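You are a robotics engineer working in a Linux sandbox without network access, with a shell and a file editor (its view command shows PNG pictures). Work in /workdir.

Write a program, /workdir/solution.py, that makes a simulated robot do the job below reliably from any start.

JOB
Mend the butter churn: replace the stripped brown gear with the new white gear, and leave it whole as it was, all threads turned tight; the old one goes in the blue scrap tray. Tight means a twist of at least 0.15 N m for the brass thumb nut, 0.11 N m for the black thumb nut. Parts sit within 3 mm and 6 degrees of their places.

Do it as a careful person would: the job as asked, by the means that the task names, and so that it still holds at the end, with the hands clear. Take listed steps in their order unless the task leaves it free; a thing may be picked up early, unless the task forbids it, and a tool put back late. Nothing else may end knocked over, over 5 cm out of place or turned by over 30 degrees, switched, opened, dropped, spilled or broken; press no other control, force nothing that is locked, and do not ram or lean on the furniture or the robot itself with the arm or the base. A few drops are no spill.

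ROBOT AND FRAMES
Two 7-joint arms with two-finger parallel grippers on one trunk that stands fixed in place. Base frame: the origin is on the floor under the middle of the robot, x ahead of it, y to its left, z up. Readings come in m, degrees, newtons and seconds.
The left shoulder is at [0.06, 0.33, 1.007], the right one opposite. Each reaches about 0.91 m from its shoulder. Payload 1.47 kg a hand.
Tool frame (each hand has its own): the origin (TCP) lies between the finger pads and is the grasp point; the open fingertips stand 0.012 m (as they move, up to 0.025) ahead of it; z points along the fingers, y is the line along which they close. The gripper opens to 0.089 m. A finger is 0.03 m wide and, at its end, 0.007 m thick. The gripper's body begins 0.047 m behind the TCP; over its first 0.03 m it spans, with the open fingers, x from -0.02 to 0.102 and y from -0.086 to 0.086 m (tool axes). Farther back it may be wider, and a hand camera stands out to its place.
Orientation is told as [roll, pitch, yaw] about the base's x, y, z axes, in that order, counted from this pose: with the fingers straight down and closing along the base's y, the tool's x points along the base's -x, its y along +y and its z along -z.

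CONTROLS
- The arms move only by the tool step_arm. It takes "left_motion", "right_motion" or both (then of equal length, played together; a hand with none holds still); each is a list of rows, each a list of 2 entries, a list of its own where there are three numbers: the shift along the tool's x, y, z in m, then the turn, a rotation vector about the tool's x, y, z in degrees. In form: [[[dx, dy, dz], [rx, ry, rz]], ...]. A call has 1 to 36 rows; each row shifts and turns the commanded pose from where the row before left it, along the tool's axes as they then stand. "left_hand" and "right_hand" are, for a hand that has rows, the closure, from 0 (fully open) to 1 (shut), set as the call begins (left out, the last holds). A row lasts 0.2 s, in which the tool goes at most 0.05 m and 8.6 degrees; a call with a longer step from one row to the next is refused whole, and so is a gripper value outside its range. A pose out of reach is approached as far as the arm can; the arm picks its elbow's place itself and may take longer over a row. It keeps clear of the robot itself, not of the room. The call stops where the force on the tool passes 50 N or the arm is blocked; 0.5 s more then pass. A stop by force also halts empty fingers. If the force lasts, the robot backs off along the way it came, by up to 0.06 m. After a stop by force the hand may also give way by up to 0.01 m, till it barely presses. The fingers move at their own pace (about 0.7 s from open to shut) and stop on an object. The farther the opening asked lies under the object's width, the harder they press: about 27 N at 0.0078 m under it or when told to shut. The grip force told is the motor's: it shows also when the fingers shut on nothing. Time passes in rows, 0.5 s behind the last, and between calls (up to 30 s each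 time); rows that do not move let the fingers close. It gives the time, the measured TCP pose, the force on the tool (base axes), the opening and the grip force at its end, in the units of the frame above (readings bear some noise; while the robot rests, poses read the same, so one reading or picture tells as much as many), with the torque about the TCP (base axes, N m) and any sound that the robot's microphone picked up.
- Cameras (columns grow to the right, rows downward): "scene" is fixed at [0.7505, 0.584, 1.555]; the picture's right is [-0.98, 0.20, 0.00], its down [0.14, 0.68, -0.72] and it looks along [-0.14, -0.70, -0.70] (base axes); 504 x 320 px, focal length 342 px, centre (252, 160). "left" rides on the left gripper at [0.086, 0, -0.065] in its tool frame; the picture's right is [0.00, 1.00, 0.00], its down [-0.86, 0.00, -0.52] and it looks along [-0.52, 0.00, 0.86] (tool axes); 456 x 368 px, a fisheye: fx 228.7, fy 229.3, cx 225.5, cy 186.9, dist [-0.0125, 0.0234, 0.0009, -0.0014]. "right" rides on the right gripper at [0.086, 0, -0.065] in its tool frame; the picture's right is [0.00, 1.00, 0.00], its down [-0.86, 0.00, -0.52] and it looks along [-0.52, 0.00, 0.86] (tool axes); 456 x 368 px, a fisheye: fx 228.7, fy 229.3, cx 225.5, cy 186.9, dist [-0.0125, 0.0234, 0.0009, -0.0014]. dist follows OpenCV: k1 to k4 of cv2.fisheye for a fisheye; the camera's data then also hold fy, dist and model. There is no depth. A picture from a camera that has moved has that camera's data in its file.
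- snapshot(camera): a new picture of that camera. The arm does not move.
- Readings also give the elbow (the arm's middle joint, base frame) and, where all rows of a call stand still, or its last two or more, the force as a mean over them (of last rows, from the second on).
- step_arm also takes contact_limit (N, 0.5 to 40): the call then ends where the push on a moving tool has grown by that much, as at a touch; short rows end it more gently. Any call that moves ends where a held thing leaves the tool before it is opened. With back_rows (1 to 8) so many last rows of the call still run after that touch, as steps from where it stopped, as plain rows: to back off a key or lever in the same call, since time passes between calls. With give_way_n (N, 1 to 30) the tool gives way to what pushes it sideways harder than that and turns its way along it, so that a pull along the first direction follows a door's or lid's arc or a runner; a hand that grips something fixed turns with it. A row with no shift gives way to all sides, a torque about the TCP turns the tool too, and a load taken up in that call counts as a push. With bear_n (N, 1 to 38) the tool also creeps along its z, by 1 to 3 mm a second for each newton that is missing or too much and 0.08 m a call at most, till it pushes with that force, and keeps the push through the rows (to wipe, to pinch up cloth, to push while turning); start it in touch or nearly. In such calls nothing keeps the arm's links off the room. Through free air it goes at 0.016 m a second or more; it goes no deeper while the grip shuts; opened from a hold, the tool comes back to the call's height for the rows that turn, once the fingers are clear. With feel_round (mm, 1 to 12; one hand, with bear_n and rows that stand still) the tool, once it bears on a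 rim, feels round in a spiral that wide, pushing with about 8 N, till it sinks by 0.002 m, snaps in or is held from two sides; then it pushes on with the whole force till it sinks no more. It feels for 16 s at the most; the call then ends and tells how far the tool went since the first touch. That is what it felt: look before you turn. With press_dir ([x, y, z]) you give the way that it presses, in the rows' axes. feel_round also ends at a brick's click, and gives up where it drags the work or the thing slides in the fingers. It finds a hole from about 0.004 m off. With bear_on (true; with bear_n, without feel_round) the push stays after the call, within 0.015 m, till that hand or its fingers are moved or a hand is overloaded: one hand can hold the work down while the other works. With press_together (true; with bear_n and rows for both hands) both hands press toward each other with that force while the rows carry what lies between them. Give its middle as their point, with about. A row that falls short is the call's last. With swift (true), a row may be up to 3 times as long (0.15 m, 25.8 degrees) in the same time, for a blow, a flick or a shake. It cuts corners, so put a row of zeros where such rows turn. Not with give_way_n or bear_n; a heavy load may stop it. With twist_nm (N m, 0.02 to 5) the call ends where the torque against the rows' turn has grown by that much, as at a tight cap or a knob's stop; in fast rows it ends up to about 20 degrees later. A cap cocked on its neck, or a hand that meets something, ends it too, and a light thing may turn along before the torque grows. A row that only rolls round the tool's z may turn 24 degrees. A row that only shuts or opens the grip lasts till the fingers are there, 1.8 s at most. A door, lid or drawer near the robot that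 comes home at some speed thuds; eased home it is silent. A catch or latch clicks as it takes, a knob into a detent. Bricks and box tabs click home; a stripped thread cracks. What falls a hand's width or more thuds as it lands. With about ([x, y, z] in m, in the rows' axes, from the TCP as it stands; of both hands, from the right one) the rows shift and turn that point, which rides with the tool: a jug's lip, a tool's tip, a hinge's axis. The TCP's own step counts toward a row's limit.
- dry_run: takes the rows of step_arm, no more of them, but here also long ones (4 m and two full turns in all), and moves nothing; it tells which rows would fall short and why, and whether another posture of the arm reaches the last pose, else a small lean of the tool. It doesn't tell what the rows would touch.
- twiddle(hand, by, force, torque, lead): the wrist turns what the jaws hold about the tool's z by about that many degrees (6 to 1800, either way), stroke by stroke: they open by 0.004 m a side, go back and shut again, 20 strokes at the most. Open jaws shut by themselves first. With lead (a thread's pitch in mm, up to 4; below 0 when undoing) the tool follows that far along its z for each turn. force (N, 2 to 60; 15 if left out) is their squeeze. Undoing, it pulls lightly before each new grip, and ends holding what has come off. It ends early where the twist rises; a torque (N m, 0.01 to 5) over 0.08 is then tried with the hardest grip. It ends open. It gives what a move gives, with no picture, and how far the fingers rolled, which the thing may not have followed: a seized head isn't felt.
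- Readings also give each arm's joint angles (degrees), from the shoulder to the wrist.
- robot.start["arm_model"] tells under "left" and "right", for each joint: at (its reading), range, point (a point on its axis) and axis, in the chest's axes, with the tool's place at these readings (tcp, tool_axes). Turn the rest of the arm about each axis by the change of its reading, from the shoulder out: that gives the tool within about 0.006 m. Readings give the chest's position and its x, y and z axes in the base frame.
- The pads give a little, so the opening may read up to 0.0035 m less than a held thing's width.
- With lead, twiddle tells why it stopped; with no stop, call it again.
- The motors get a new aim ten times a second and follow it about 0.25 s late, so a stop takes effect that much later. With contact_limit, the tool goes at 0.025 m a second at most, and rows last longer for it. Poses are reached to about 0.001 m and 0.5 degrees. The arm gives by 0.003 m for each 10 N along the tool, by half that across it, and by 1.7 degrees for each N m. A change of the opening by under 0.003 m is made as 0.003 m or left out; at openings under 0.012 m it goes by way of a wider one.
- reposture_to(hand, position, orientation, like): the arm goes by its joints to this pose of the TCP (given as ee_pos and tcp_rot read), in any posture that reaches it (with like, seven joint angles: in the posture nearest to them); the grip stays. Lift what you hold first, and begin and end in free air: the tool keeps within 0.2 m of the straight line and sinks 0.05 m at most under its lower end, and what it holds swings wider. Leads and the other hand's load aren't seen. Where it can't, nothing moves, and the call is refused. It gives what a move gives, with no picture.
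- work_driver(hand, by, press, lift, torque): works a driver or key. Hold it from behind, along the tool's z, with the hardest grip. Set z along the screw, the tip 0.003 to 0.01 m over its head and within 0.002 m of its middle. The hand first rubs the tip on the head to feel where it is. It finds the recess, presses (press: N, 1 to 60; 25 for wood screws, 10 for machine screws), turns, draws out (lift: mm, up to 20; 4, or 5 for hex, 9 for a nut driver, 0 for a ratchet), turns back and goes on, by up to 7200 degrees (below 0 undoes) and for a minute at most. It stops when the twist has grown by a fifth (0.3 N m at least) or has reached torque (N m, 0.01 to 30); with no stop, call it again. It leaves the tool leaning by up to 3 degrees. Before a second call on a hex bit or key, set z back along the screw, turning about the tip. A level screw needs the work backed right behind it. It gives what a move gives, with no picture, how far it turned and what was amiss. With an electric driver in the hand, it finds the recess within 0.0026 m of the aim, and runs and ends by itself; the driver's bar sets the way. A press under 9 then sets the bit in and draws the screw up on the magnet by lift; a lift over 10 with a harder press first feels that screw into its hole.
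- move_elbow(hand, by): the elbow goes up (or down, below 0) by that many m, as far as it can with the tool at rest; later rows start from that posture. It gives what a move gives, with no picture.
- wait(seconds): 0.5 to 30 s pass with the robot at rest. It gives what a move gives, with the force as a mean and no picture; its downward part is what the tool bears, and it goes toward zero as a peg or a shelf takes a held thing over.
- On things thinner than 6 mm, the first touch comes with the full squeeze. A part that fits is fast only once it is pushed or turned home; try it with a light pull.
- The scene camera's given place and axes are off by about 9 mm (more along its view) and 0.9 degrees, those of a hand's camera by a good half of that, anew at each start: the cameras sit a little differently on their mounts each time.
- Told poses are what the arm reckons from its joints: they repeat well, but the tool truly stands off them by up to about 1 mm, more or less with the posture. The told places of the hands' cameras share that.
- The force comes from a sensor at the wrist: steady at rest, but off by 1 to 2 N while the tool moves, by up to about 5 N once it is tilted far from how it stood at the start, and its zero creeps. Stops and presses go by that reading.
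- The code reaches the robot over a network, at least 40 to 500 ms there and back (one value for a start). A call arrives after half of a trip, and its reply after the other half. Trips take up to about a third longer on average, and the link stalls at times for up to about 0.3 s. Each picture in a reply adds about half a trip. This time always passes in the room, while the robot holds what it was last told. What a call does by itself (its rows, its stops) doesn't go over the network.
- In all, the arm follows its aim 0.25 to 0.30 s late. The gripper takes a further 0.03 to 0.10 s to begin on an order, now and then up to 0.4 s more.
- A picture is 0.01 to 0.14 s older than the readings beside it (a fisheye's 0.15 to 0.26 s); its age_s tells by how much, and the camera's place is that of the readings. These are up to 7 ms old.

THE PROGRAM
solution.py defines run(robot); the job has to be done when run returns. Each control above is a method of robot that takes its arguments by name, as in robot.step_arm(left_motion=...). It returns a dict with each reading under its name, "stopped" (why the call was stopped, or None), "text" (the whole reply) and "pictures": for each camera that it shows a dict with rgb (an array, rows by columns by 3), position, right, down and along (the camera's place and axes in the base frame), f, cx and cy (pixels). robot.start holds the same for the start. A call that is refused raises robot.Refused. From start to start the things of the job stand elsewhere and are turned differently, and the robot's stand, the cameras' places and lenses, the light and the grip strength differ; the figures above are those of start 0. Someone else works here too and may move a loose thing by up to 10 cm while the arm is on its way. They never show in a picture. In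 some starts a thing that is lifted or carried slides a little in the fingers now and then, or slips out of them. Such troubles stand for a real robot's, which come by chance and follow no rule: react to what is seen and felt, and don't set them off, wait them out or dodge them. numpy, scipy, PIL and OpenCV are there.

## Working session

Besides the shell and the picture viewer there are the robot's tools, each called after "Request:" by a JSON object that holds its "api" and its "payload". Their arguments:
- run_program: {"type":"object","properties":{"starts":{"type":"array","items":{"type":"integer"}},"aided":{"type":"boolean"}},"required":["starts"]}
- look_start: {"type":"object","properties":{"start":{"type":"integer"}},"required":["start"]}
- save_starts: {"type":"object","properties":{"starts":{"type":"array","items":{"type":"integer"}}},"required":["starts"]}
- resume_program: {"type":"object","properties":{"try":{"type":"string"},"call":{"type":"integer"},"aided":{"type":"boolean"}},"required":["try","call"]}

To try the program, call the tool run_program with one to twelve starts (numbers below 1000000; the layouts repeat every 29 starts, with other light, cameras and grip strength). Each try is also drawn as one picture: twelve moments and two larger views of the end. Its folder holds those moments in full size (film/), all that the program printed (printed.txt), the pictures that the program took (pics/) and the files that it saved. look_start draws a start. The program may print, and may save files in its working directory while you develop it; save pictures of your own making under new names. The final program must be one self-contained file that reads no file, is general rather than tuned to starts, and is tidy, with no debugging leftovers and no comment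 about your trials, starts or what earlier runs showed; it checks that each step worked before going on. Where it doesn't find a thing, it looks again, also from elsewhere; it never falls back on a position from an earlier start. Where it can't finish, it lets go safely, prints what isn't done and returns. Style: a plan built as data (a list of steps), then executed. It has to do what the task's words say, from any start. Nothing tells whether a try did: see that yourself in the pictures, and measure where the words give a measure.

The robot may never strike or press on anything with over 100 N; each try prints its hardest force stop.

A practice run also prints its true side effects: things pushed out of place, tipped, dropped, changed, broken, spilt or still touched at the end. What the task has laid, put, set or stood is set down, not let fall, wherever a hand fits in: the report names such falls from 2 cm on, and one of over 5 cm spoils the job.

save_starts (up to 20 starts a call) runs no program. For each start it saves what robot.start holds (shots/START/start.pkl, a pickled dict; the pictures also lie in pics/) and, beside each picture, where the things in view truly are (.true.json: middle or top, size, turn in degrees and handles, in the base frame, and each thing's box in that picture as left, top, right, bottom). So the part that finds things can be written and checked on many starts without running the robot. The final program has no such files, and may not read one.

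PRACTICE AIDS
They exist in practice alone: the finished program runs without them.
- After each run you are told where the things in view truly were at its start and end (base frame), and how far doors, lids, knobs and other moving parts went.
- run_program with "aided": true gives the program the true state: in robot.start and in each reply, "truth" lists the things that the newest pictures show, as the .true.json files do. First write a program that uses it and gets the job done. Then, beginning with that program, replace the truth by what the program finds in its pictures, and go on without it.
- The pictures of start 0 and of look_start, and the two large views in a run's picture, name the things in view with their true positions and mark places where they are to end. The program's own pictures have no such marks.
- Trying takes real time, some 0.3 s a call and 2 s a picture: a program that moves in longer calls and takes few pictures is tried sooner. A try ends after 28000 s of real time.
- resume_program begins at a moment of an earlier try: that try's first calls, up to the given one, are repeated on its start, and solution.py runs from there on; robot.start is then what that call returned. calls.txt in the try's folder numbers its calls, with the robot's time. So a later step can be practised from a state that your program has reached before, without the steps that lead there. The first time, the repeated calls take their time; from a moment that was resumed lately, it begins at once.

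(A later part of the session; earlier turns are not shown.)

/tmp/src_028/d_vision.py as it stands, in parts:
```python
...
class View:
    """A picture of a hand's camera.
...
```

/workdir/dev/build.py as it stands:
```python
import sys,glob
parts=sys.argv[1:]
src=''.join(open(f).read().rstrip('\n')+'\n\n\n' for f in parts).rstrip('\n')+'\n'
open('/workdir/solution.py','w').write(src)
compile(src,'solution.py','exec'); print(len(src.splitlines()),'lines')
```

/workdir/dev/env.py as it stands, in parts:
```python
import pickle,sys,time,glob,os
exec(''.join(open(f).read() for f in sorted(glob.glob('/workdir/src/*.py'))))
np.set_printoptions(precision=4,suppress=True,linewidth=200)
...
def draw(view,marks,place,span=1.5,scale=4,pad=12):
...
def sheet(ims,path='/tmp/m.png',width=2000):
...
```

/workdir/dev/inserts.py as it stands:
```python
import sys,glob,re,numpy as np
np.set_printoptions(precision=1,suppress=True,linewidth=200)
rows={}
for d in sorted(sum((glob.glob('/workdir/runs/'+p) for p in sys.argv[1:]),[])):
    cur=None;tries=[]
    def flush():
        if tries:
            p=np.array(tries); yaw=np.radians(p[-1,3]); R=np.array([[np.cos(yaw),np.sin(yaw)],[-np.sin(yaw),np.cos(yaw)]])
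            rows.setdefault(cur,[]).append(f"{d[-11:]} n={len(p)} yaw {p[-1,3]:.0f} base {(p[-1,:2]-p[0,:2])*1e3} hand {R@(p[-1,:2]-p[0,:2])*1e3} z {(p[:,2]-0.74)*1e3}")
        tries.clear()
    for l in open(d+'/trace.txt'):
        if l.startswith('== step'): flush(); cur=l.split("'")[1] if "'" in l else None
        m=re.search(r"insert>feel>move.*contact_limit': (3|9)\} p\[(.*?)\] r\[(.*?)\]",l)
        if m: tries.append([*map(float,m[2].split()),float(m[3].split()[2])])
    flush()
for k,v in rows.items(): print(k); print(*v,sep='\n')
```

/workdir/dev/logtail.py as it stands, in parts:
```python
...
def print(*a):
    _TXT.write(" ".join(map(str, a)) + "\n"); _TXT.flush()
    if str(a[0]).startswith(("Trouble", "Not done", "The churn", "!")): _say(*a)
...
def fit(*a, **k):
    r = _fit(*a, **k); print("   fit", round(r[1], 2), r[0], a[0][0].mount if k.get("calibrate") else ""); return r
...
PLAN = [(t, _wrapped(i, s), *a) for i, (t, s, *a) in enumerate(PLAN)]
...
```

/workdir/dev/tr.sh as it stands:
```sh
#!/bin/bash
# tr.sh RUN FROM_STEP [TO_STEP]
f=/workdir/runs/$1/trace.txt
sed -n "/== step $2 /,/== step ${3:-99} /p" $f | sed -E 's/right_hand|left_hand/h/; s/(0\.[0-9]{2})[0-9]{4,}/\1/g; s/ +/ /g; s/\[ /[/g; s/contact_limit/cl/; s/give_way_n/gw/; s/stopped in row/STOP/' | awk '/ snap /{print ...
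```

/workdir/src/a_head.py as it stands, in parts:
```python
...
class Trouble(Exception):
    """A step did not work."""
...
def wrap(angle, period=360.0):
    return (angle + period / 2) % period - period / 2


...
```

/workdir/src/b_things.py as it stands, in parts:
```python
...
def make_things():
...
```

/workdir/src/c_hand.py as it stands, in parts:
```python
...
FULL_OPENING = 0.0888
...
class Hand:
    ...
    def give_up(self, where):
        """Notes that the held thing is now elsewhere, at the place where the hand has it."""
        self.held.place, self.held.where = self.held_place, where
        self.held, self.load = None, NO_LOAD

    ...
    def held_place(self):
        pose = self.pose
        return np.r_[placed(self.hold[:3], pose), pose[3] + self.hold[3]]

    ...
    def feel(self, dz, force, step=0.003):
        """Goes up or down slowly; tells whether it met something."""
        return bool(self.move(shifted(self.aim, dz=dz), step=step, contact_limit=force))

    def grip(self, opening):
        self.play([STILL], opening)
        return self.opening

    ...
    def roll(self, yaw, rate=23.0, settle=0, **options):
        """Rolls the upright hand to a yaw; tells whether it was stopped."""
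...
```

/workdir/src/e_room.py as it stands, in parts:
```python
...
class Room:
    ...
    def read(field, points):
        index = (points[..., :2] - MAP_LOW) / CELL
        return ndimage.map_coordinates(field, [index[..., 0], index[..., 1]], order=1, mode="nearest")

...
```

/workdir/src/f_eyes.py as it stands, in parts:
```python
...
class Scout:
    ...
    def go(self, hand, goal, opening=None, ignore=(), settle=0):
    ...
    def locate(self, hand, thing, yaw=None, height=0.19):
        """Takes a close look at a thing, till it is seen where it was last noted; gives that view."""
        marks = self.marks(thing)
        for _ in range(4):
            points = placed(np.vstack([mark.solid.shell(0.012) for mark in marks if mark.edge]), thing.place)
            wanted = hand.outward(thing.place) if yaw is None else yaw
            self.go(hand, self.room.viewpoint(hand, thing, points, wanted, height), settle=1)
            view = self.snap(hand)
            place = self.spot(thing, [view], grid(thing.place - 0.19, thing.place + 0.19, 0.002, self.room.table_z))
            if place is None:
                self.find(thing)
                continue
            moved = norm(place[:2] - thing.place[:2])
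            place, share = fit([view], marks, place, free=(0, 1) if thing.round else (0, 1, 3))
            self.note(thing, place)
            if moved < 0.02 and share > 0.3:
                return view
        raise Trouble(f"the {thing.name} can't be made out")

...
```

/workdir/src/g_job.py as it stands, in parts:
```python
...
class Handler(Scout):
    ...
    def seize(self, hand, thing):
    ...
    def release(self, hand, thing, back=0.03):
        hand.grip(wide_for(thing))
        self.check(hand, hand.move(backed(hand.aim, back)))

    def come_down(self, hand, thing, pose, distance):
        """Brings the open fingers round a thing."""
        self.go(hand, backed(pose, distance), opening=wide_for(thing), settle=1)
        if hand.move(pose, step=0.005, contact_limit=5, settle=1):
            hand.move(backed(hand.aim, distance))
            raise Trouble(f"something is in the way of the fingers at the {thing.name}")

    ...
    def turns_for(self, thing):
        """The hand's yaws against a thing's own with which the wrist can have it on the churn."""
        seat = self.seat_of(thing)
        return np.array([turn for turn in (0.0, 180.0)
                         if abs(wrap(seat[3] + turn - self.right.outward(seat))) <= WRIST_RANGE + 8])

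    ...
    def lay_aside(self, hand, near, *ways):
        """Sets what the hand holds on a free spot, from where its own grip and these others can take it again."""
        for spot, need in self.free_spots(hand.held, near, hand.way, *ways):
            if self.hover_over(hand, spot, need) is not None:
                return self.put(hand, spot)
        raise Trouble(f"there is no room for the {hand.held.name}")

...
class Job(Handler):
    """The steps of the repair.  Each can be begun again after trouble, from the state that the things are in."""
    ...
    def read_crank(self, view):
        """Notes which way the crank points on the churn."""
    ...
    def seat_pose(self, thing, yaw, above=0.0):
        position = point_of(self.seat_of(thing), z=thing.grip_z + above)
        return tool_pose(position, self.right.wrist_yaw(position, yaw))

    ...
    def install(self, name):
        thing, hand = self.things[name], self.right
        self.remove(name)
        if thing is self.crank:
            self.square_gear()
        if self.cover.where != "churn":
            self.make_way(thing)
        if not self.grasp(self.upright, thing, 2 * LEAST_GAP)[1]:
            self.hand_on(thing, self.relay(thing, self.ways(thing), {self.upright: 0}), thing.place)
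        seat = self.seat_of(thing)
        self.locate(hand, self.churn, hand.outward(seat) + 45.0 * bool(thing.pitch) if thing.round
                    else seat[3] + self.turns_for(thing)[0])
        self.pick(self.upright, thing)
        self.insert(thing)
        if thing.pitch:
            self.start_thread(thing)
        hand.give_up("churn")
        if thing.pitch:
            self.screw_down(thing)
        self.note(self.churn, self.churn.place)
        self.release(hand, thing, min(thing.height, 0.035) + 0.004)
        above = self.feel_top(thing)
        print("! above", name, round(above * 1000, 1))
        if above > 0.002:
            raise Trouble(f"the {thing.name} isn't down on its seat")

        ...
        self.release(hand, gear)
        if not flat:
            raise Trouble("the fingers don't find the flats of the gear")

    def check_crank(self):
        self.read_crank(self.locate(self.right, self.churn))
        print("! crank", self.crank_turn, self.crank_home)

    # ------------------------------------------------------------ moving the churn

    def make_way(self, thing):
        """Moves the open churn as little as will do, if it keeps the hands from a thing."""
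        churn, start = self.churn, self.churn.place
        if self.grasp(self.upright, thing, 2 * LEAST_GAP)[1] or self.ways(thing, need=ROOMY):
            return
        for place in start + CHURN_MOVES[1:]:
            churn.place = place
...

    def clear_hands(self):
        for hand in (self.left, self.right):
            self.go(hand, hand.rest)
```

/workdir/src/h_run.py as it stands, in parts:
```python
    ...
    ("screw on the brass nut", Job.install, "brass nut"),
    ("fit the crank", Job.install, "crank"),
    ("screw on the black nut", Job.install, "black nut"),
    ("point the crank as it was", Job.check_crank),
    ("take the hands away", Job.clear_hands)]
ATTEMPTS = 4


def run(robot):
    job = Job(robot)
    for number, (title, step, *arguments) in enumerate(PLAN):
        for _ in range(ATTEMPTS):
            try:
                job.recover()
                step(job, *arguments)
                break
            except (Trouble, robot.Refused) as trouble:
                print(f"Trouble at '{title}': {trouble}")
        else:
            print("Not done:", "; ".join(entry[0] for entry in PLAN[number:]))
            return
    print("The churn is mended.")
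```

```bash
cd /workdir; python3 dev/inserts.py '032*'; W=330 bash dev/tr.sh 032_start73 7 8 | grep -v '^#.* [lr] .*>move' | cut -c1-200 | head -70
```

```text
white gear
032_start72 n=1 yaw -168 base [0. 0.] hand [0. 0.] z [206.8]
032_start74 n=1 yaw -167 base [0. 0.] hand [0. 0.] z [206.6]
032_start75 n=1 yaw -174 base [0. 0.] hand [0. 0.] z [206.2]
cover
032_start72 n=1 yaw -133 base [0. 0.] hand [0. 0.] z [195.8]
032_start74 n=1 yaw -102 base [0. 0.] hand [0. 0.] z [196.2]
032_start75 n=1 yaw -103 base [0. 0.] hand [0. 0.] z [195.9]
brass nut
032_start72 n=2 yaw -10 base [-0.3 -0.1] hand [-0.3 -0.2] z [216.2 214.2]
032_start74 n=3 yaw -7 base [-0.4  1.3] hand [-0.6  1.2] z [218.5 218.  215.6]
032_start75 n=2 yaw -11 base [-0.6  0.7] hand [-0.7  0.6] z [217.3 214.8]
crank
032_start72 n=1 yaw -133 base [0. 0.] hand [0. 0.] z [229.9]
032_start74 n=1 yaw -102 base [0. 0.] hand [0. 0.] z [230.6]
032_start75 n=1 yaw -102 base [0. 0.] hand [0. 0.] z [230.9]
black nut
032_start72 n=1 yaw -14 base [0. 0.] hand [0. 0.] z [255.8]
032_start74 n=1 yaw -11 base [0. 0.] hand [0. 0.] z [255.7]
032_start75 n=1 yaw -16 base [0. 0.] hand [0. 0.] z [255.3]
== step 7 scrap ('brown gear',)
#157 snap 11 scrap>take_off>locate>snap [buttec [0.644 -0.14 0.855] -76 0] [whiteg [0.671 0.094 0.77] -156 0] [gearc [0.731 -0.294 0.745] 160 0] [churnc [0.699 -0.39 0.762] -170 0] [thumbn [0.582 -0.4
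 search 0.52 [0.6526 -0.1722 0.7397 284.3933]
 fit 0.85 [0.6526 -0.1721 0.7397 284.4567] 
 note churn [0.6526 -0.1721 0.7397 284.4567]
#160 t393 r take_off>seize>shut_gently 6r {'gw': 1, 'h': 1.0} p[0.6608 -0.2027 0.9459] r[-0.1 0.1 -168.2] F[0.4 0.6 0.1] T[-0.08 0.07 -0.01] w0.0204 j3 5.9 
#164 t407 r put>release>grip 1r {'h': 0.47} p[0.5791 0.0649 0.7849] r[0. 0. -139.9] F[0.4 0.3 0.2] T[-0.05 0.07 -0.01] w0.0462 j3 13.6 
#168 snap 12 pick>calibrate>locate>snap [buttec [0.644 -0.14 0.855] -76 0] [whiteg [0.671 0.094 0.77] -156 0] [gearc [0.731 -0.294 0.745] 160 0] [churnc [0.699 -0.39 0.762] -170 0] [thumbn [0.582 -0.4
 search 0.97 [0.645 0.209 0.7397 97.5 ]
 fit 0.37 [0.6462 0.2073 0.7397 98.3203] 
 note tray [0.6462 0.2073 0.7397 98.3203]
#170 snap 13 pick>calibrate>locate>snap [buttec [0.644 -0.14 0.855] -76 0] [whiteg [0.671 0.094 0.77] -156 0] [gearc [0.731 -0.294 0.745] 160 0] [churnc [0.699 -0.39 0.762] -170 0] [thumbn [0.582 -0.4
 search 0.96 [0.6442 0.2093 0.7397 97.5 ]
 fit 0.26 [0.6445 0.208 0.7397 95.7379] 
 note tray [0.6445 0.208 0.7397 95.7379]
#172 snap 14 pick>calibrate>locate>snap [buttec [0.644 -0.14 0.855] -76 0] [whiteg [0.671 0.094 0.77] -156 0] [gearc [0.731 -0.294 0.745] 160 0] [churnc [0.699 -0.39 0.762] -170 0] [thumbn [0.582 -0.4
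 search 0.96 [0.6445 0.21 0.7397 97.5 ]
 fit 0.26 [0.6441 0.2115 0.7397 96.182 ] 
 note tray [0.6441 0.2115 0.7397 96.182 ]
#174 snap 15 pick>calibrate>locate>snap [buttec [0.644 -0.14 0.855] -76 0] [whiteg [0.671 0.094 0.77] -156 0] [gearc [0.731 -0.294 0.745] 160 0] [churnc [0.699 -0.39 0.762] -170 0] [thumbn [0.582 -0.4
 search 0.95 [0.6441 0.2075 0.7397 97.5 ]
 fit 0.42 [0.6429 0.2053 0.7397 100.4384] 
 note tray [0.6429 0.2053 0.7397 100.4384]
#176 snap 16 pick>calibrate>locate>snap [buttec [0.644 -0.14 0.855] -76 0] [whiteg [0.671 0.094 0.77] -156 0] [gearc [0.731 -0.294 0.745] 160 0] [churnc [0.699 -0.39 0.762] -170 0] [thumbn [0.582 -0.4
 search 0.9 [0.6429 0.2093 0.7397 97.5 ]
 fit 0.2 [0.6427 0.2073 0.7397 95.2746] 
 note tray [0.6427 0.2073 0.7397 95.2746]
#178 snap 17 pick>calibrate>locate>snap [buttec [0.644 -0.14 0.855] -76 0] [whiteg [0.671 0.094 0.77] -156 0] [gearc [0.731 -0.294 0.745] 160 0] [churnc [0.699 -0.39 0.762] -170 0] [thumbn [0.582 -0.4
 search 0.9 [0.6427 0.2093 0.7397 97.5 ]
 fit 0.22 [0.6429 0.2074 0.7397 94.551 ] 
 note tray [0.6429 0.2074 0.7397 94.551 ]
#180 snap 18 pick>calibrate>locate>snap [buttec [0.644 -0.14 0.855] -76 0] [whiteg [0.671 0.094 0.77] -156 0] [gearc [0.731 -0.294 0.745] 160 0] [churnc [0.699 -0.39 0.762] -170 0] [thumbn [0.582 -0.4
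 search 0.9 [0.6429 0.2094 0.7397 97.5 ]
 fit 0.2 [0.6431 0.2082 0.7397 94.2349] 
 note tray [0.6431 0.2082 0.7397 94.2349]
#182 snap 19 pick>calibrate>locate>snap [buttec [0.644 -0.14 0.855] -76 0] [whiteg [0.671 0.094 0.77] -156 0] [gearc [0.731 -0.294 0.745] 160 0] [churnc [0.699 -0.39 0.762] -170 0] [thumbn [0.582 -0.4
 search 0.89 [0.6431 0.2082 0.7397 97.5 ]
 fit 0.2 [0.6429 0.2059 0.7397 95.2325] 
 note tray [0.6429 0.2059 0.7397 95.2325]
Trouble at 'put the brown gear in the tray': the tray can't be made out
== step 7 scrap ('brown gear',)
#184 snap 20 pick>calibrate>locate>snap [buttec [0.644 -0.14 0.855] -76 0] [whiteg [0.671 0.094 0.77] -156 0] [gearc [0.731 -0.294 0.745] 160 0] [churnc [0.699 -0.39 0.762] -170 0] [thumbn [0.582 -0.4
 search 0.96 [0.6449 0.2079 0.7397 97.5 ]
 fit 0.35 [0.6459 0.208 0.7397 97.2792] 
 note tray [0.6459 0.208 0.7397 97.2792]
#186 snap 21 pick>calibrate>locate>snap [buttec [0.644 -0.14 0.855] -76 0] [whiteg [0.671 0.094 0.77] -156 0] [gearc [0.731 -0.294 0.745] 160 0] [churnc [0.699 -0.39 0.762] -170 0] [thumbn [0.582 -0.4
 search 0.95 [0.6439 0.208 0.7397 97.5 ]
 fit 0.39 [0.6428 0.2056 0.7397 100.2806] 
 note tray [0.6428 0.2056 0.7397 100.2806]
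#188 snap 22 pick>calibrate>locate>snap [buttec [0.644 -0.14 0.855] -76 0] [whiteg [0.671 0.094 0.77] -156 0] [gearc [0.731 -0.294 0.745] 160 0] [churnc [0.699 -0.39 0.762] -170 0] [thumbn [0.582 -0.4
 search 0.9 [0.6428 0.2096 0.7397 97.5 ]
 fit 0.22 [0.6428 0.2077 0.7397 94.9753] 
 note tray [0.6428 0.2077 0.7397 94.9753]
#190 snap 23 pick>calibrate>locate>snap [buttec [0.644 -0.14 0.855] -76 0] [whiteg [0.671 0.094 0.77] -156 0] [gearc [0.731 -0.294 0.745] 160 0] [churnc [0.699 -0.39 0.762] -170 0] [thumbn [0.582 -0.4
 search 0.89 [0.6428 0.2097 0.7397 97.5 ]
 fit 0.17 [0.6423 0.2103 0.7397 93.4464] 
 note tray [0.6423 0.2103 0.7397 93.4464]
#192 snap 24 pick>calibrate>locate>snap [buttec [0.644 -0.14 0.855] -76 0] [whiteg [0.671 0.094 0.77] -156 0] [gearc [0.731 -0.294 0.745] 160 0] [churnc [0.699 -0.39 0.762] -170 0] [thumbn [0.582 -0.4
 search 0.9 [0.6423 0.2083 0.7397 97.5 ]
 fit 0.2 [0.6426 0.2063 0.7397 95.4146] 
 note tray [0.6426 0.2063 0.7397 95.4146]
#194 snap 25 pick>calibrate>locate>snap [buttec [0.644 -0.14 0.855] -76 0] [whiteg [0.671 0.094 0.77] -156 0] [gearc [0.731 -0.294 0.745] 160 0] [churnc [0.699 -0.39 0.762] -170 0] [thumbn [0.582 -0.4
 search 0.9 [0.6426 0.2103 0.7397 97.5 ]
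 fit 0.21 [0.6419 0.2124 0.7397 95.2968] 
 note tray [0.6419 0.2124 0.7397 95.2968]
Trouble at 'put the brown gear in the tray': the tray can't be made out
== step 7 scrap ('brown gear',)
#196 snap 26 pick>calibrate>locate>snap [buttec [0.644 -0.14 0.855] -76 0] [whiteg [0.671 0.094 0.77] -156 0] [gearc [0.731 -0.294 0.745] 160 0] [churnc [0.699 -0.39 0.762] -170 0] [thumbn [0.582 -0.4
 search 0.97 [0.6459 0.2084 0.7397 97.5 ]
 fit 0.36 [0.6455 0.2086 0.7397 96.6647] 
```

```bash
cd /workdir; cat > /tmp/a.py <<'EOF'
exec(open('/workdir/dev/env.py').read())
log=pickle.load(open('/workdir/runs/032_start73/log.pkl','rb'))['log']
mount=np.zeros(7); views=[View(log[i]['pic'],mount) for i in (12,13,16)]
T=make_things()['tray']; p=np.array([0.6445,0.208,0.7397,97.5])
ims=[draw(v,T.marks,p,span=5,scale=2,pad=25) for v in views]
q,s=fit(views,T.marks,p,(0,1,3),(16,10,6,3,1.5,1.5),calibrate=True); print(q,s,mount)
ims+=[draw(v,T.marks,q,scale=2,pad=25) for v in views]
sheet(ims,width=1400)
EOF
python3 /tmp/a.py; grep -h "fit.*\[.*\] \[" runs/03[12]*/trace.txt | awk '{$1=$1};1' | cut -c1-130 | tail -24
```

```text
[  0.6439   0.2085   0.7397 101.2281] 1.0 [ 0.0007 -0.0067  0.0088 -0.4753  0.1552 -0.3874 -0.248 ]
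fit 0.89 [ 0.6845 -0.2339 0.7295 257.7179] [ 0.0038 -0.0047 -0.0028 -0.3232 -0.1405 0.1292 0.0443]
fit 0.89 [ 0.6845 -0.2339 0.7399 257.744 ] [ 0.0037 0.0007 -0.0117 -0.3312 -0.1064 0.118 0.0457]
fit 1.0 [ 0.7102 0.2858 0.7399 84.3297] [ 0.0063 0.0023 0.0047 -0.018 0.4762 0.5318 -0.3056]
fit 0.9 [ 0.6739 -0.1494 0.7424 275.7462] [-0.0038 -0.0003 -0.0026 -0.3436 0.3574 0.1158 0.1207]
fit 0.9 [ 0.6739 -0.1494 0.74 275.7305] [-0.0038 -0.0016 -0.0005 -0.3419 0.3458 0.1271 0.1204]
fit 1.0 [ 0.8207 0.2675 0.74 84.3862] [-0.0021 0.0037 -0.001 -0.0231 -0.1672 0.1925 -0.1876]
fit 0.91 [ 0.6069 -0.1338 0.7403 272.6058] [-0.0018 0.0004 0.0008 -0.2622 -0.21 -0.2416 0.0332]
fit 0.91 [ 0.6069 -0.1338 0.739 272.5988] [-0.0018 -0.0002 0.002 -0.2591 -0.2141 -0.2359 0.0324]
fit 1.0 [ 0.6014 0.1974 0.739 95.7197] [-0.0027 0.004 -0.0002 -0.1722 0.6615 -0.5516 -0.3644]
fit 0.91 [ 0.6928 -0.3499 0.7442 262.0753] [-0.0017 0.0012 0.0006 -0.5143 0.4604 0.4275 0.124 ]
fit 0.91 [ 0.6928 -0.3499 0.7393 262.101 ] [-0.0017 -0.0013 0.0048 -0.5087 0.4755 0.4066 0.1242]
fit 1.0 [ 0.7608 0.193 0.7393 76.0245] [ 0.0016 0.0035 -0.0002 -0.6686 0.3917 -0.2227 -0.1705]
fit 0.9 [ 0.6684 -0.0782 0.7299 286.3319] [-0.004 -0.0061 -0.0007 -0.3576 0.3664 0.6197 0.1492]
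fit 0.9 [ 0.6684 -0.0782 0.7393 286.3234] [-0.0041 -0.0013 -0.0088 -0.3651 0.3729 0.6332 0.153 ]
fit 1.0 [ 0.8121 0.1705 0.7393 71.3489] [ 0.0016 -0.0004 0.0067 0.1273 0.9601 0.3623 -0.1853]
fit 0.93 [ 0.6702 -0.1879 0.7345 226.5381] [-0.0013 0. 0.0004 -0.0658 0.4514 0.2422 0.1161]
fit 0.93 [ 0.6702 -0.1878 0.74 226.5867] [-0.0014 0.0029 -0.0042 -0.0593 0.4838 0.2047 0.1166]
fit 0.9 [ 0.6524 -0.1721 0.7339 284.0921] [-0.0022 -0.0033 -0.0007 -0.2381 0.6623 -0.315 0.1738]
fit 0.9 [ 0.6524 -0.1721 0.7397 284.1952] [-0.0022 -0.0003 -0.0056 -0.2437 0.7202 -0.4011 0.1738]
fit 0.91 [ 0.6823 -0.1515 0.733 257.9236] [ 0.0008 0.0003 -0. -0.13 -0.2118 -0.0078 0.2236]
fit 0.91 [ 0.6823 -0.1515 0.7405 257.8789] [ 0.0009 0.0042 -0.0064 -0.1284 -0.2517 0.0201 0.2285]
fit 0.9 [ 0.7167 -0.1984 0.7392 257.5389] [-0.002 -0.0044 -0.0013 0.3038 0.2139 0.7375 0.0888]
fit 0.9 [ 0.7167 -0.1984 0.7403 257.5442] [-0.002 -0.0039 -0.0023 0.3042 0.2147 0.7318 0.0891]
fit 1.0 [ 0.7169 0.3141 0.7403 74.8732] [ 0.0031 0.0043 -0.0092 0.0034 0.1448 0.1059 -0.3058]
```

View /tmp/m.png

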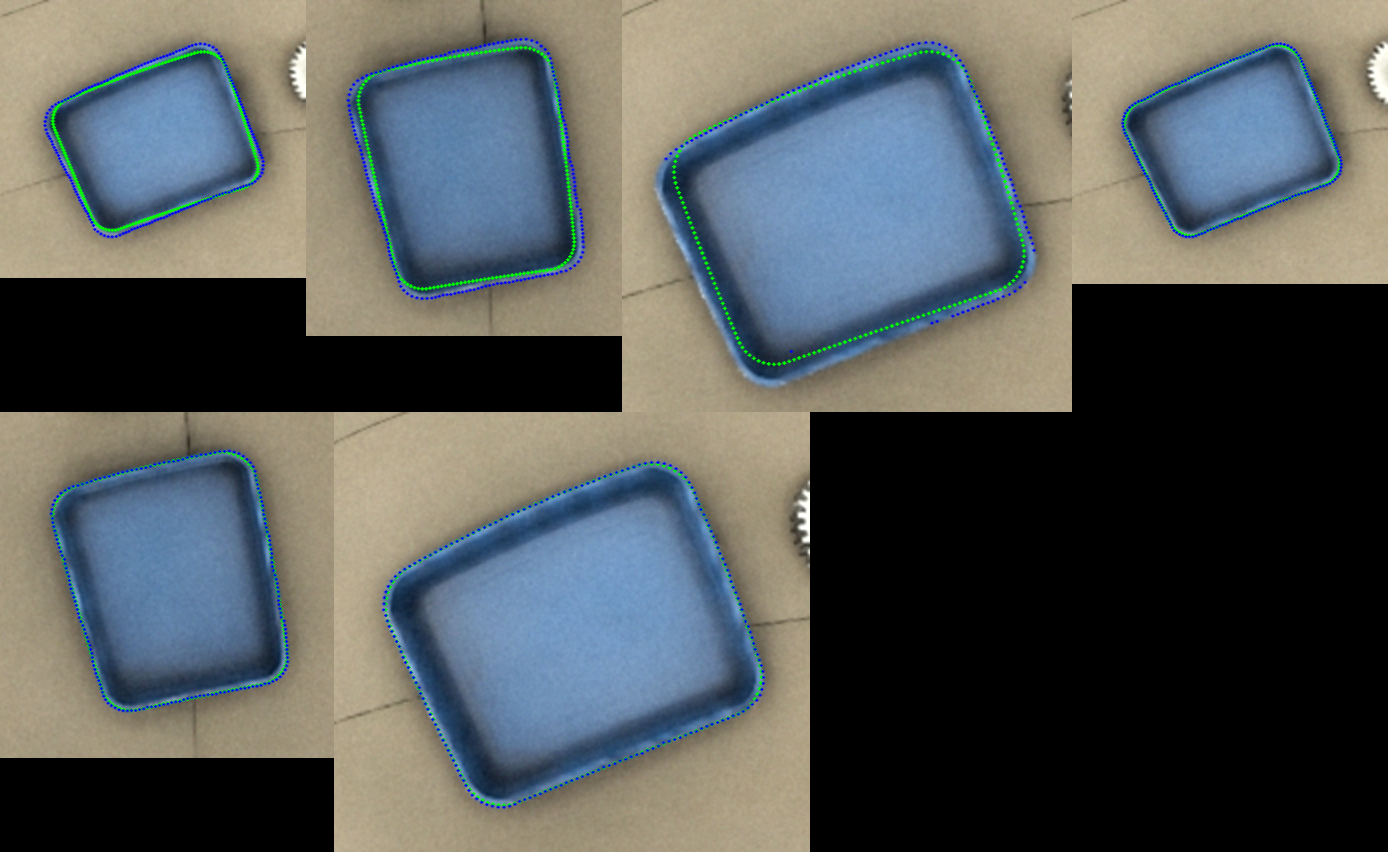

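```bash
cd /workdir; cat > dev/sub.py <<'EOF'
def sub(path, a, b, n=1):
    s=open(path).read(); assert s.count(a)>=1, (path,a); assert n is None or s.count(a)==n,(path,a,s.count(a)); open(path,'w').write(s.replace(a,b))
def between(path, a, b, new):
    s=open(path).read(); i=s.index(a); k=s.index(b,i+1) if b else len(s); open(path,'w').write(s[:i]+new+s[k:])
A,B,C,D,E,F,G,H=['/workdir/src/'+n+'.py' for n in 'a_head b_things c_hand d_vision e_room f_eyes g_job h_run'.split()]
EOF
python3 - <<'EOF'
exec(open('dev/sub.py').read())
sub(F,'if moved < 0.02 and share > 0.3:','if moved < 0.02 and (share > 0.3 or not hand.calibrated):')
between(G,'    def check_crank(','    # ------------------------------------------------------------ moving the churn','''    def point_crank(self):
        """Turns the crank back by its hub if it no longer points as it did."""
        hand, crank = self.right, self.crank
        for _ in range(3):
            self.read_crank(self.locate(hand, self.churn))
            off = wrap(self.crank_turn - self.crank_home)
            print("! crank", round(off, 1))
            if abs(off) < 4:
                return
            self.come_down(hand, crank, self.seat_pose(crank, crank.place[3] + self.turns_for(crank)[0]), 0.04)
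            self.seize(hand, crank)
            hand.roll(hand.aim[3] - off, 3, 3, give_way_n=1, twist_nm=0.1)
            self.release(hand, crank, 0.04)
        raise Trouble("the crank doesn't point as it did")

''')
between(G,'    def clear_hands(',None,'''    def empty_hands(self):
        for hand in (self.left, self.right):
            if hand.held:
                self.lay_aside(hand, hand.aim)

    def let_go(self):
        """Lowers what a hand still holds till it rests on something, and opens the fingers."""
        for hand in (self.left, self.right):
            if hand.held:
                hand.feel(self.room.table_z - 0.01 - hand.held_place[2], 3, step=0.005)
                hand.give_up("table")
            hand.grip(min(hand.opening + 0.02, FULL_OPENING))
            hand.feel(0.03, 5, step=0.005)

    def clear_hands(self):
        for hand in (self.left, self.right):
            self.go(hand, hand.rest)
''')
between(H,'    ("fit the crank"',None,'''    ("fit the crank", Job.install, "crank"),
    ("screw on the black nut", Job.install, "black nut"),
    ("point the crank as it was", Job.point_crank),
    ("take the hands away", Job.clear_hands)]
WIND_UP = [
    ("set down what is held", Job.empty_hands),
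    ("let go", Job.let_go),
    ("take the hands away", Job.clear_hands)]
ATTEMPTS = 6


def attempt(job, title, step, *arguments):
    """Tells whether a step went through."""
    try:
        step(job, *arguments)
        return True
    except Exception as trouble:
        print(f"Trouble at '{title}': {trouble}")
        return False


def run(robot):
    job = Job(robot)
    for number, entry in enumerate(PLAN):
        if not any(attempt(job, entry[0], Job.recover) and attempt(job, *entry) for _ in range(ATTEMPTS)):
            for closing in WIND_UP:
                attempt(job, *closing)
            print("Not done:", "; ".join(title for title, *_ in PLAN[number:]))
            return
    print("The churn is mended.")
''')
EOF
cat >> dev/logtail.py <<'EOF'
def attempt(job, title, step, *arguments):
    try:
        step(job, *arguments)
        return True
    except Exception as trouble:
        print(f"Trouble at '{title}': {trouble}")
        if not isinstance(trouble, Trouble): print("! " + traceback.format_exc()[-700:])
        return False
EOF
sed -i 's/print("! above", name/print("above", name/' src/g_job.py; python3 dev/build.py src/*.py dev/logtail.py
```

```text
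1553 lines
```

Request:
{"api": "run_program", "payload": {"starts": [73,76,77,78,79,80,81,82,83,84,85,86], "aided": true}}

```text
start 73: the program ran to its end; ended at 1026 s after 443 calls; force stops 0; side effects: none; picture: runs/033_start73/film.png
truly, at the start (base frame, m): butter churn middle [0.644, -0.141, 0.855], turned -76.0 degrees; new white gear middle [0.671, 0.094, 0.77], turned -156.0 degrees; gear cover middle [0.654, -0.179, 0.917], turned -76.0 degrees; churn crank middle [0.668, -0.234, 0.963], turned -76.0 degrees; brass thumb nut middle [0.645, -0.142, 0.929], turned -76.0 degrees; black thumb nut middle [0.66, -0.203, 0.969], turned -76.0 degrees; stripped brown gear middle [0.66, -0.203, 0.93], turned -76.0 degrees; churn scrap top [0.646, 0.209, 0.744], turned -79.0 degrees
truly, at the end (base frame, m): butter churn middle [0.646, -0.14, 0.855], turned -77.0 degrees; new white gear middle [0.661, -0.203, 0.93], turned -168.0 degrees; gear cover middle [0.656, -0.178, 0.917], turned -77.0 degrees; churn crank middle [0.668, -0.233, 0.963], turned -79.0 degrees; brass thumb nut middle [0.647, -0.141, 0.929], turned -123.0 degrees; black thumb nut middle [0.661, -0.203, 0.969], turned 29.0 degrees; stripped brown gear middle [0.645, 0.209, 0.774], turned -126.0 degrees; churn scrap top [0.646, 0.209, 0.744], turned -79.0 degrees
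Trouble at 'put the brown gear in the tray': the brown gear has slipped out of the left hand
Trouble at 'screw on the brass nut': the right hand has missed the brass nut
Trouble at 'screw on the brass nut': the right hand can't get at the brass nut
Trouble at 'screw on the brass nut': the brass nut doesn't come to rest where it should
! crank -0.7
The churn is mended.

start 76: the program ran to its end; ended at 921 s after 383 calls; force stops 0; side effects: none; picture: runs/033_start76/film.png
truly, at the start (base frame, m): butter churn middle [0.692, -0.2, 0.855], turned -83.0 degrees; new white gear middle [0.665, -0.011, 0.77], turned 115.0 degrees; gear cover middle [0.697, -0.239, 0.917], turned -83.0 degrees; churn crank middle [0.704, -0.295, 0.963], turned -83.0 degrees; brass thumb nut middle [0.692, -0.202, 0.929], turned -83.0 degrees; black thumb nut middle [0.7, -0.264, 0.969], turned -83.0 degrees; stripped brown gear middle [0.7, -0.264, 0.93], turned -83.0 degrees; churn scrap top [0.638, 0.26, 0.744], turned -108.0 degrees
truly, at the end (base frame, m): butter churn middle [0.692, -0.2, 0.855], turned -83.0 degrees; gear cover middle [0.697, -0.239, 0.917], turned -83.0 degrees; churn crank middle [0.703, -0.295, 0.964], turned -85.0 degrees; brass thumb nut middle [0.692, -0.201, 0.929], turned 7.0 degrees; black thumb nut middle [0.7, -0.264, 0.969], turned 24.0 degrees; stripped brown gear middle [0.638, 0.26, 0.774], turned -27.0 degrees; churn scrap top [0.638, 0.26, 0.744], turned -108.0 degrees
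Trouble at 'put the brown gear in the tray': the left hand has missed the brown gear
! crank -1.1
The churn is mended.

start 77: the program ran to its end; ended at 1026 s after 425 calls; force stops 0; side effects: churn crank on the floor; picture: runs/033_start77/film.png
truly, at the start (base frame, m): butter churn middle [0.682, -0.247, 0.855], turned -99.0 degrees; new white gear middle [0.808, 0.037, 0.77], turned 47.0 degrees; gear cover middle [0.676, -0.286, 0.917], turned -99.0 degrees; churn crank middle [0.667, -0.342, 0.963], turned -99.0 degrees; brass thumb nut middle [0.682, -0.248, 0.929], turned -99.0 degrees; black thumb nut middle [0.672, -0.311, 0.969], turned -99.0 degrees; stripped brown gear middle [0.672, -0.311, 0.93], turned -99.0 degrees; churn scrap top [0.652, 0.159, 0.744], turned -78.0 degrees
truly, at the end (base frame, m): butter churn middle [0.681, -0.246, 0.855], turned -99.0 degrees; new white gear middle [0.672, -0.309, 0.93], turned -11.0 degrees; gear cover middle [0.676, -0.285, 0.917], turned -99.0 degrees; churn crank middle [0.022, -0.539, 0.013], turned -20.0 degrees; black thumb nut middle [0.641, -0.461, 0.748], turned 104.0 degrees; stripped brown gear middle [0.652, 0.157, 0.774], turned -49.0 degrees; churn scrap top [0.652, 0.159, 0.744], turned -78.0 degrees
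Trouble at 'fit the cover': the cover has slipped out of the right hand
Trouble at 'fit the crank': the crank has slipped out of the right hand
Trouble at 'fit the crank': the crank is nowhere to be seen
Trouble at 'fit the crank': the crank is nowhere to be seen
Trouble at 'fit the crank': the crank is nowhere to be seen
Trouble at 'fit the crank': the crank is nowhere to be seen
Trouble at 'fit the crank': the crank is nowhere to be seen
Not done: fit the crank; screw on the black nut; point the crank as it was; take the hands away

start 78: the program ran to its end; ended at 1060 s after 405 calls; force stops 0; side effects: none; picture: runs/033_start78/film.png
truly, at the start (base frame, m): butter churn middle [0.69, -0.097, 0.855], turned -87.0 degrees; new white gear middle [0.776, 0.141, 0.77], turned 130.0 degrees; gear cover middle [0.692, -0.137, 0.917], turned -87.0 degrees; churn crank middle [0.694, -0.193, 0.963], turned -87.0 degrees; brass thumb nut middle [0.69, -0.099, 0.929], turned -87.0 degrees; black thumb nut middle [0.693, -0.162, 0.969], turned -87.0 degrees; stripped brown gear middle [0.693, -0.162, 0.93], turned -87.0 degrees; churn scrap top [0.695, 0.36, 0.744], turned -75.0 degrees
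truly, at the end (base frame, m): butter churn middle [0.69, -0.098, 0.855], turned -87.0 degrees; new white gear middle [0.694, -0.163, 0.93], turned -178.0 degrees; gear cover middle [0.693, -0.138, 0.917], turned -87.0 degrees; stripped brown gear middle [0.695, 0.361, 0.774], turned -92.0 degrees; churn scrap top [0.695, 0.36, 0.744], turned -75.0 degrees
! crank -1.0
The churn is mended.

start 79: the program ran to its end; ended at 1094 s after 391 calls; force stops 0; side effects: none; picture: runs/033_start79/film.png
truly, at the start (base frame, m): butter churn middle [0.67, -0.144, 0.855], turned -60.0 degrees; new white gear middle [0.666, -0.328, 0.77], turned -135.0 degrees; gear cover middle [0.69, -0.178, 0.917], turned -60.0 degrees; churn crank middle [0.718, -0.227, 0.963], turned -60.0 degrees; brass thumb nut middle [0.67, -0.146, 0.929], turned -60.0 degrees; black thumb nut middle [0.702, -0.2, 0.969], turned -60.0 degrees; stripped brown gear middle [0.702, -0.2, 0.93], turned -60.0 degrees; churn scrap top [0.677, 0.158, 0.744], turned -93.0 degrees
truly, at the end (base frame, m): butter churn middle [0.669, -0.146, 0.855], turned -60.0 degrees; new white gear middle [0.702, -0.202, 0.93], turned -59.0 degrees; gear cover middle [0.69, -0.18, 0.917], turned -59.0 degrees; churn crank middle [0.719, -0.228, 0.963], turned -59.0 degrees; brass thumb nut middle [0.67, -0.147, 0.929], turned 153.0 degrees; black thumb nut middle [0.702, -0.202, 0.969], turned -147.0 degrees; stripped brown gear middle [0.678, 0.157, 0.774], turned -29.0 degrees; churn scrap top [0.677, 0.158, 0.744], turned -93.0 degrees
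! crank -0.4
The churn is mended.

start 80: the program ran to its end; ended at 984 s after 424 calls; force stops 0; side effects: none; picture: runs/033_start80/film.png
truly, at the start (base frame, m): butter churn middle [0.679, -0.031, 0.855], turned -113.0 degrees; new white gear middle [0.737, -0.224, 0.77], turned -172.0 degrees; gear cover middle [0.664, -0.068, 0.917], turned -113.0 degrees; churn crank middle [0.641, -0.119, 0.963], turned -113.0 degrees; brass thumb nut middle [0.679, -0.033, 0.929], turned -113.0 degrees; black thumb nut middle [0.654, -0.091, 0.969], turned -113.0 degrees; stripped brown gear middle [0.654, -0.091, 0.93], turned -113.0 degrees; churn scrap top [0.606, 0.219, 0.744], turned -111.0 degrees
truly, at the end (base frame, m): butter churn middle [0.679, -0.031, 0.855], turned -113.0 degrees; new white gear middle [0.654, -0.091, 0.93], turned 157.0 degrees; gear cover middle [0.665, -0.067, 0.917], turned -113.0 degrees; churn crank middle [0.642, -0.12, 0.963], turned -113.0 degrees; brass thumb nut middle [0.679, -0.032, 0.929], turned -89.0 degrees; black thumb nut middle [0.654, -0.09, 0.969], turned -12.0 degrees; stripped brown gear middle [0.605, 0.219, 0.774], turned -115.0 degrees; churn scrap top [0.606, 0.219, 0.744], turned -111.0 degrees; blue scrap tray middle [0.606, 0.219, 0.751], turned -111.0 degrees
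Trouble at 'take off the cover': the cover has slipped out of the right hand
Trouble at 'fit the cover': the cover has slipped out of the right hand
! crank -0.8
The churn is mended.

start 81: the program ran to its end; ended at 953 s after 387 calls; force stops 0; side effects: none; picture: runs/033_start81/film.png
truly, at the start (base frame, m): butter churn middle [0.632, -0.097, 0.855], turned -61.0 degrees; new white gear middle [0.803, -0.01, 0.77], turned -124.0 degrees; gear cover middle [0.651, -0.131, 0.917], turned -61.0 degrees; churn crank middle [0.679, -0.181, 0.963], turned -61.0 degrees; brass thumb nut middle [0.633, -0.098, 0.929], turned -61.0 degrees; black thumb nut middle [0.664, -0.153, 0.969], turned -61.0 degrees; stripped brown gear middle [0.664, -0.153, 0.93], turned -61.0 degrees; churn scrap top [0.739, 0.267, 0.744], turned -123.0 degrees
truly, at the end (base frame, m): butter churn middle [0.633, -0.096, 0.855], turned -62.0 degrees; new white gear middle [0.664, -0.153, 0.93], turned -153.0 degrees; gear cover middle [0.652, -0.131, 0.917], turned -62.0 degrees; churn crank middle [0.679, -0.181, 0.963], turned -63.0 degrees; brass thumb nut middle [0.634, -0.098, 0.929], turned -150.0 degrees; black thumb nut middle [0.664, -0.153, 0.969], turned 40.0 degrees; stripped brown gear middle [0.738, 0.266, 0.774], turned 3.0 degrees; churn scrap top [0.739, 0.267, 0.744], turned -123.0 degrees
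truly, parts that move: wheelie bin lid turns from 0 (shut) to 110 (open) degrees: -0 at the start, -0 to -0 on the way, -0 at the end
! crank -1.2
The churn is mended.

start 82: the program ran to its end; ended at 1046 s after 411 calls; force stops 0; side effects: none; picture: runs/033_start82/film.png
truly, at the start (base frame, m): butter churn middle [0.675, -0.023, 0.855], turned -110.0 degrees; new white gear middle [0.848, 0.102, 0.77], turned 49.0 degrees; gear cover middle [0.662, -0.06, 0.917], turned -110.0 degrees; churn crank middle [0.643, -0.113, 0.963], turned -110.0 degrees; brass thumb nut middle [0.675, -0.024, 0.929], turned -110.0 degrees; black thumb nut middle [0.653, -0.083, 0.969], turned -110.0 degrees; stripped brown gear middle [0.653, -0.083, 0.93], turned -110.0 degrees; churn scrap top [0.662, 0.238, 0.744], turned -57.0 degrees
truly, at the end (base frame, m): butter churn middle [0.671, -0.019, 0.855], turned -107.0 degrees; new white gear middle [0.653, -0.08, 0.93], turned 161.0 degrees; gear cover middle [0.66, -0.056, 0.917], turned -108.0 degrees; churn crank middle [0.643, -0.11, 0.964], turned -110.0 degrees; brass thumb nut middle [0.671, -0.02, 0.929], turned -18.0 degrees; black thumb nut middle [0.652, -0.08, 0.969], turned 145.0 degrees; stripped brown gear middle [0.662, 0.237, 0.774], turned 143.0 degrees; churn scrap top [0.662, 0.238, 0.744], turned -57.0 degrees
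Trouble at 'screw on the black nut': the right hand has missed the black nut
! crank -0.8
The churn is mended.

start 83: the program ran to its end; ended at 995 s after 400 calls; force stops 0; side effects: none; picture: runs/033_start83/film.png
truly, at the start (base frame, m): butter churn middle [0.629, -0.139, 0.855], turned -95.0 degrees; new white gear middle [0.743, 0.023, 0.77], turned -8.0 degrees; gear cover middle [0.626, -0.179, 0.917], turned -95.0 degrees; churn crank middle [0.621, -0.235, 0.963], turned -95.0 degrees; brass thumb nut middle [0.629, -0.141, 0.929], turned -95.0 degrees; black thumb nut middle [0.624, -0.204, 0.969], turned -95.0 degrees; stripped brown gear middle [0.624, -0.204, 0.93], turned -95.0 degrees; churn scrap top [0.779, 0.281, 0.744], turned -106.0 degrees
truly, at the end (base frame, m): butter churn middle [0.629, -0.138, 0.855], turned -95.0 degrees; new white gear middle [0.624, -0.202, 0.93], turned -97.0 degrees; gear cover middle [0.626, -0.177, 0.917], turned -95.0 degrees; churn crank middle [0.62, -0.233, 0.964], turned -97.0 degrees; brass thumb nut middle [0.629, -0.139, 0.929], turned 140.0 degrees; black thumb nut middle [0.623, -0.202, 0.969], turned -166.0 degrees; stripped brown gear middle [0.78, 0.28, 0.774], turned -9.0 degrees; churn scrap top [0.779, 0.281, 0.744], turned -106.0 degrees
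truly, parts that move: wheelie bin lid turns from 0 (shut) to 110 (open) degrees: -0 at the start, -0 to -0 on the way, -0 at the end
! crank -0.9
The churn is mended.

start 84: the program ran to its end; ended at 993 s after 428 calls; force stops 0; side effects: none; picture: runs/033_start84/film.png
truly, at the start (base frame, m): butter churn middle [0.724, -0.221, 0.855], turned -101.0 degrees; new white gear middle [0.745, -0.052, 0.77], turned -133.0 degrees; gear cover middle [0.717, -0.259, 0.917], turned -101.0 degrees; churn crank middle [0.706, -0.315, 0.963], turned -101.0 degrees; brass thumb nut middle [0.724, -0.222, 0.929], turned -101.0 degrees; black thumb nut middle [0.712, -0.284, 0.969], turned -101.0 degrees; stripped brown gear middle [0.712, -0.284, 0.93], turned -101.0 degrees; churn scrap top [0.692, 0.225, 0.744], turned -75.0 degrees
truly, at the end (base frame, m): butter churn middle [0.754, -0.274, 0.855], turned -172.0 degrees; new white gear middle [0.69, -0.282, 0.93], turned -174.0 degrees; gear cover middle [0.714, -0.279, 0.917], turned -173.0 degrees; churn crank middle [0.658, -0.285, 0.963], turned -175.0 degrees; stripped brown gear middle [0.691, 0.224, 0.774], turned -14.0 degrees; churn scrap top [0.692, 0.225, 0.744], turned -75.0 degrees
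truly, parts that move: wheelie bin lid turns from 0 (shut) to 110 (open) degrees: -0 at the start, -0 to -0 on the way, -0 at the end
! crank 178.6
Trouble at 'point the crank as it was': the rows must be a list of 1 to 36 entries
! ~~~~~~~~~^^^^^^^^^^^^^^^^^^^^^^^^^^^^^^^^^^^^^^^^^^^^^^^^^^^^^
  File "solution.py", line 382, in roll
    stopped = self.play(rows + [STILL] * settle, **options)
  File "solution.py", line 330, in play
    self.reply = self.robot.step_arm(**{f"{self.side}_motion": rows}, **options)
                 ~~~~~~~~~~~~~~~~~~~^^^^^^^^^^^^^^^^^^^^^^^^^^^^^^^^^^^^^^^^^^^^
  File "solution.py", line 1495, in call
    r = getattr(self._r, name)(**k); self.n += 1
           ~~~~~~~~~~~~^^
Refused: the rows must be a list of 1 to 36 entries

Trouble at 'point the crank as it was': the right hand has no clear way
Trouble at 'point the crank as it was': the right hand has no clear way
Trouble at 'point the crank as it was': the right hand has no clear way
Trouble at 'point the crank as it was': the right hand has no clear way
Trouble at 'point the crank as it was': the right hand has no clear way
Not done: point the crank as it was; take the hands away

start 85: the program ran to its end; ended at 1001 s after 405 calls; force stops 0; side effects: none; picture: runs/033_start85/film.png
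truly, at the start (base frame, m): butter churn middle [0.668, -0.201, 0.855], turned -102.0 degrees; new white gear middle [0.709, -0.418, 0.77], turned 15.0 degrees; gear cover middle [0.66, -0.239, 0.917], turned -102.0 degrees; churn crank middle [0.648, -0.294, 0.963], turned -102.0 degrees; brass thumb nut middle [0.668, -0.202, 0.929], turned -102.0 degrees; black thumb nut middle [0.655, -0.264, 0.969], turned -102.0 degrees; stripped brown gear middle [0.655, -0.264, 0.93], turned -102.0 degrees; churn scrap top [0.649, 0.173, 0.744], turned -116.0 degrees
truly, at the end (base frame, m): butter churn middle [0.666, -0.2, 0.855], turned -103.0 degrees; new white gear middle [0.652, -0.262, 0.93], turned -16.0 degrees; gear cover middle [0.657, -0.237, 0.917], turned -105.0 degrees; churn crank middle [0.644, -0.292, 0.963], turned -106.0 degrees; brass thumb nut middle [0.666, -0.201, 0.929], turned 114.0 degrees; black thumb nut middle [0.652, -0.263, 0.969], turned 152.0 degrees; stripped brown gear middle [0.649, 0.175, 0.774], turned -79.0 degrees; churn scrap top [0.649, 0.173, 0.744], turned -116.0 degrees
! crank 0.8
The churn is mended.

start 86: the program ran to its end; ended at 884 s after 379 calls; force stops 0; side effects: none; picture: runs/033_start86/film.png
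truly, at the start (base frame, m): butter churn middle [0.642, -0.115, 0.855], turned -111.0 degrees; new white gear middle [0.794, -0.173, 0.77], turned 41.0 degrees; gear cover middle [0.627, -0.152, 0.917], turned -111.0 degrees; churn crank middle [0.606, -0.205, 0.963], turned -111.0 degrees; brass thumb nut middle [0.641, -0.117, 0.929], turned -111.0 degrees; black thumb nut middle [0.618, -0.175, 0.969], turned -111.0 degrees; stripped brown gear middle [0.618, -0.175, 0.93], turned -111.0 degrees; churn scrap top [0.651, 0.206, 0.744], turned -117.0 degrees
truly, at the end (base frame, m): butter churn middle [0.64, -0.114, 0.855], turned -110.0 degrees; new white gear middle [0.619, -0.175, 0.93], turned -22.0 degrees; gear cover middle [0.626, -0.152, 0.917], turned -110.0 degrees; churn crank middle [0.607, -0.204, 0.963], turned -112.0 degrees; brass thumb nut middle [0.64, -0.116, 0.929], turned -170.0 degrees; black thumb nut middle [0.618, -0.175, 0.969], turned -88.0 degrees; stripped brown gear middle [0.65, 0.206, 0.774], turned -85.0 degrees; churn scrap top [0.651, 0.206, 0.744], turned -117.0 degrees
! crank -1.0
The churn is mended.
```

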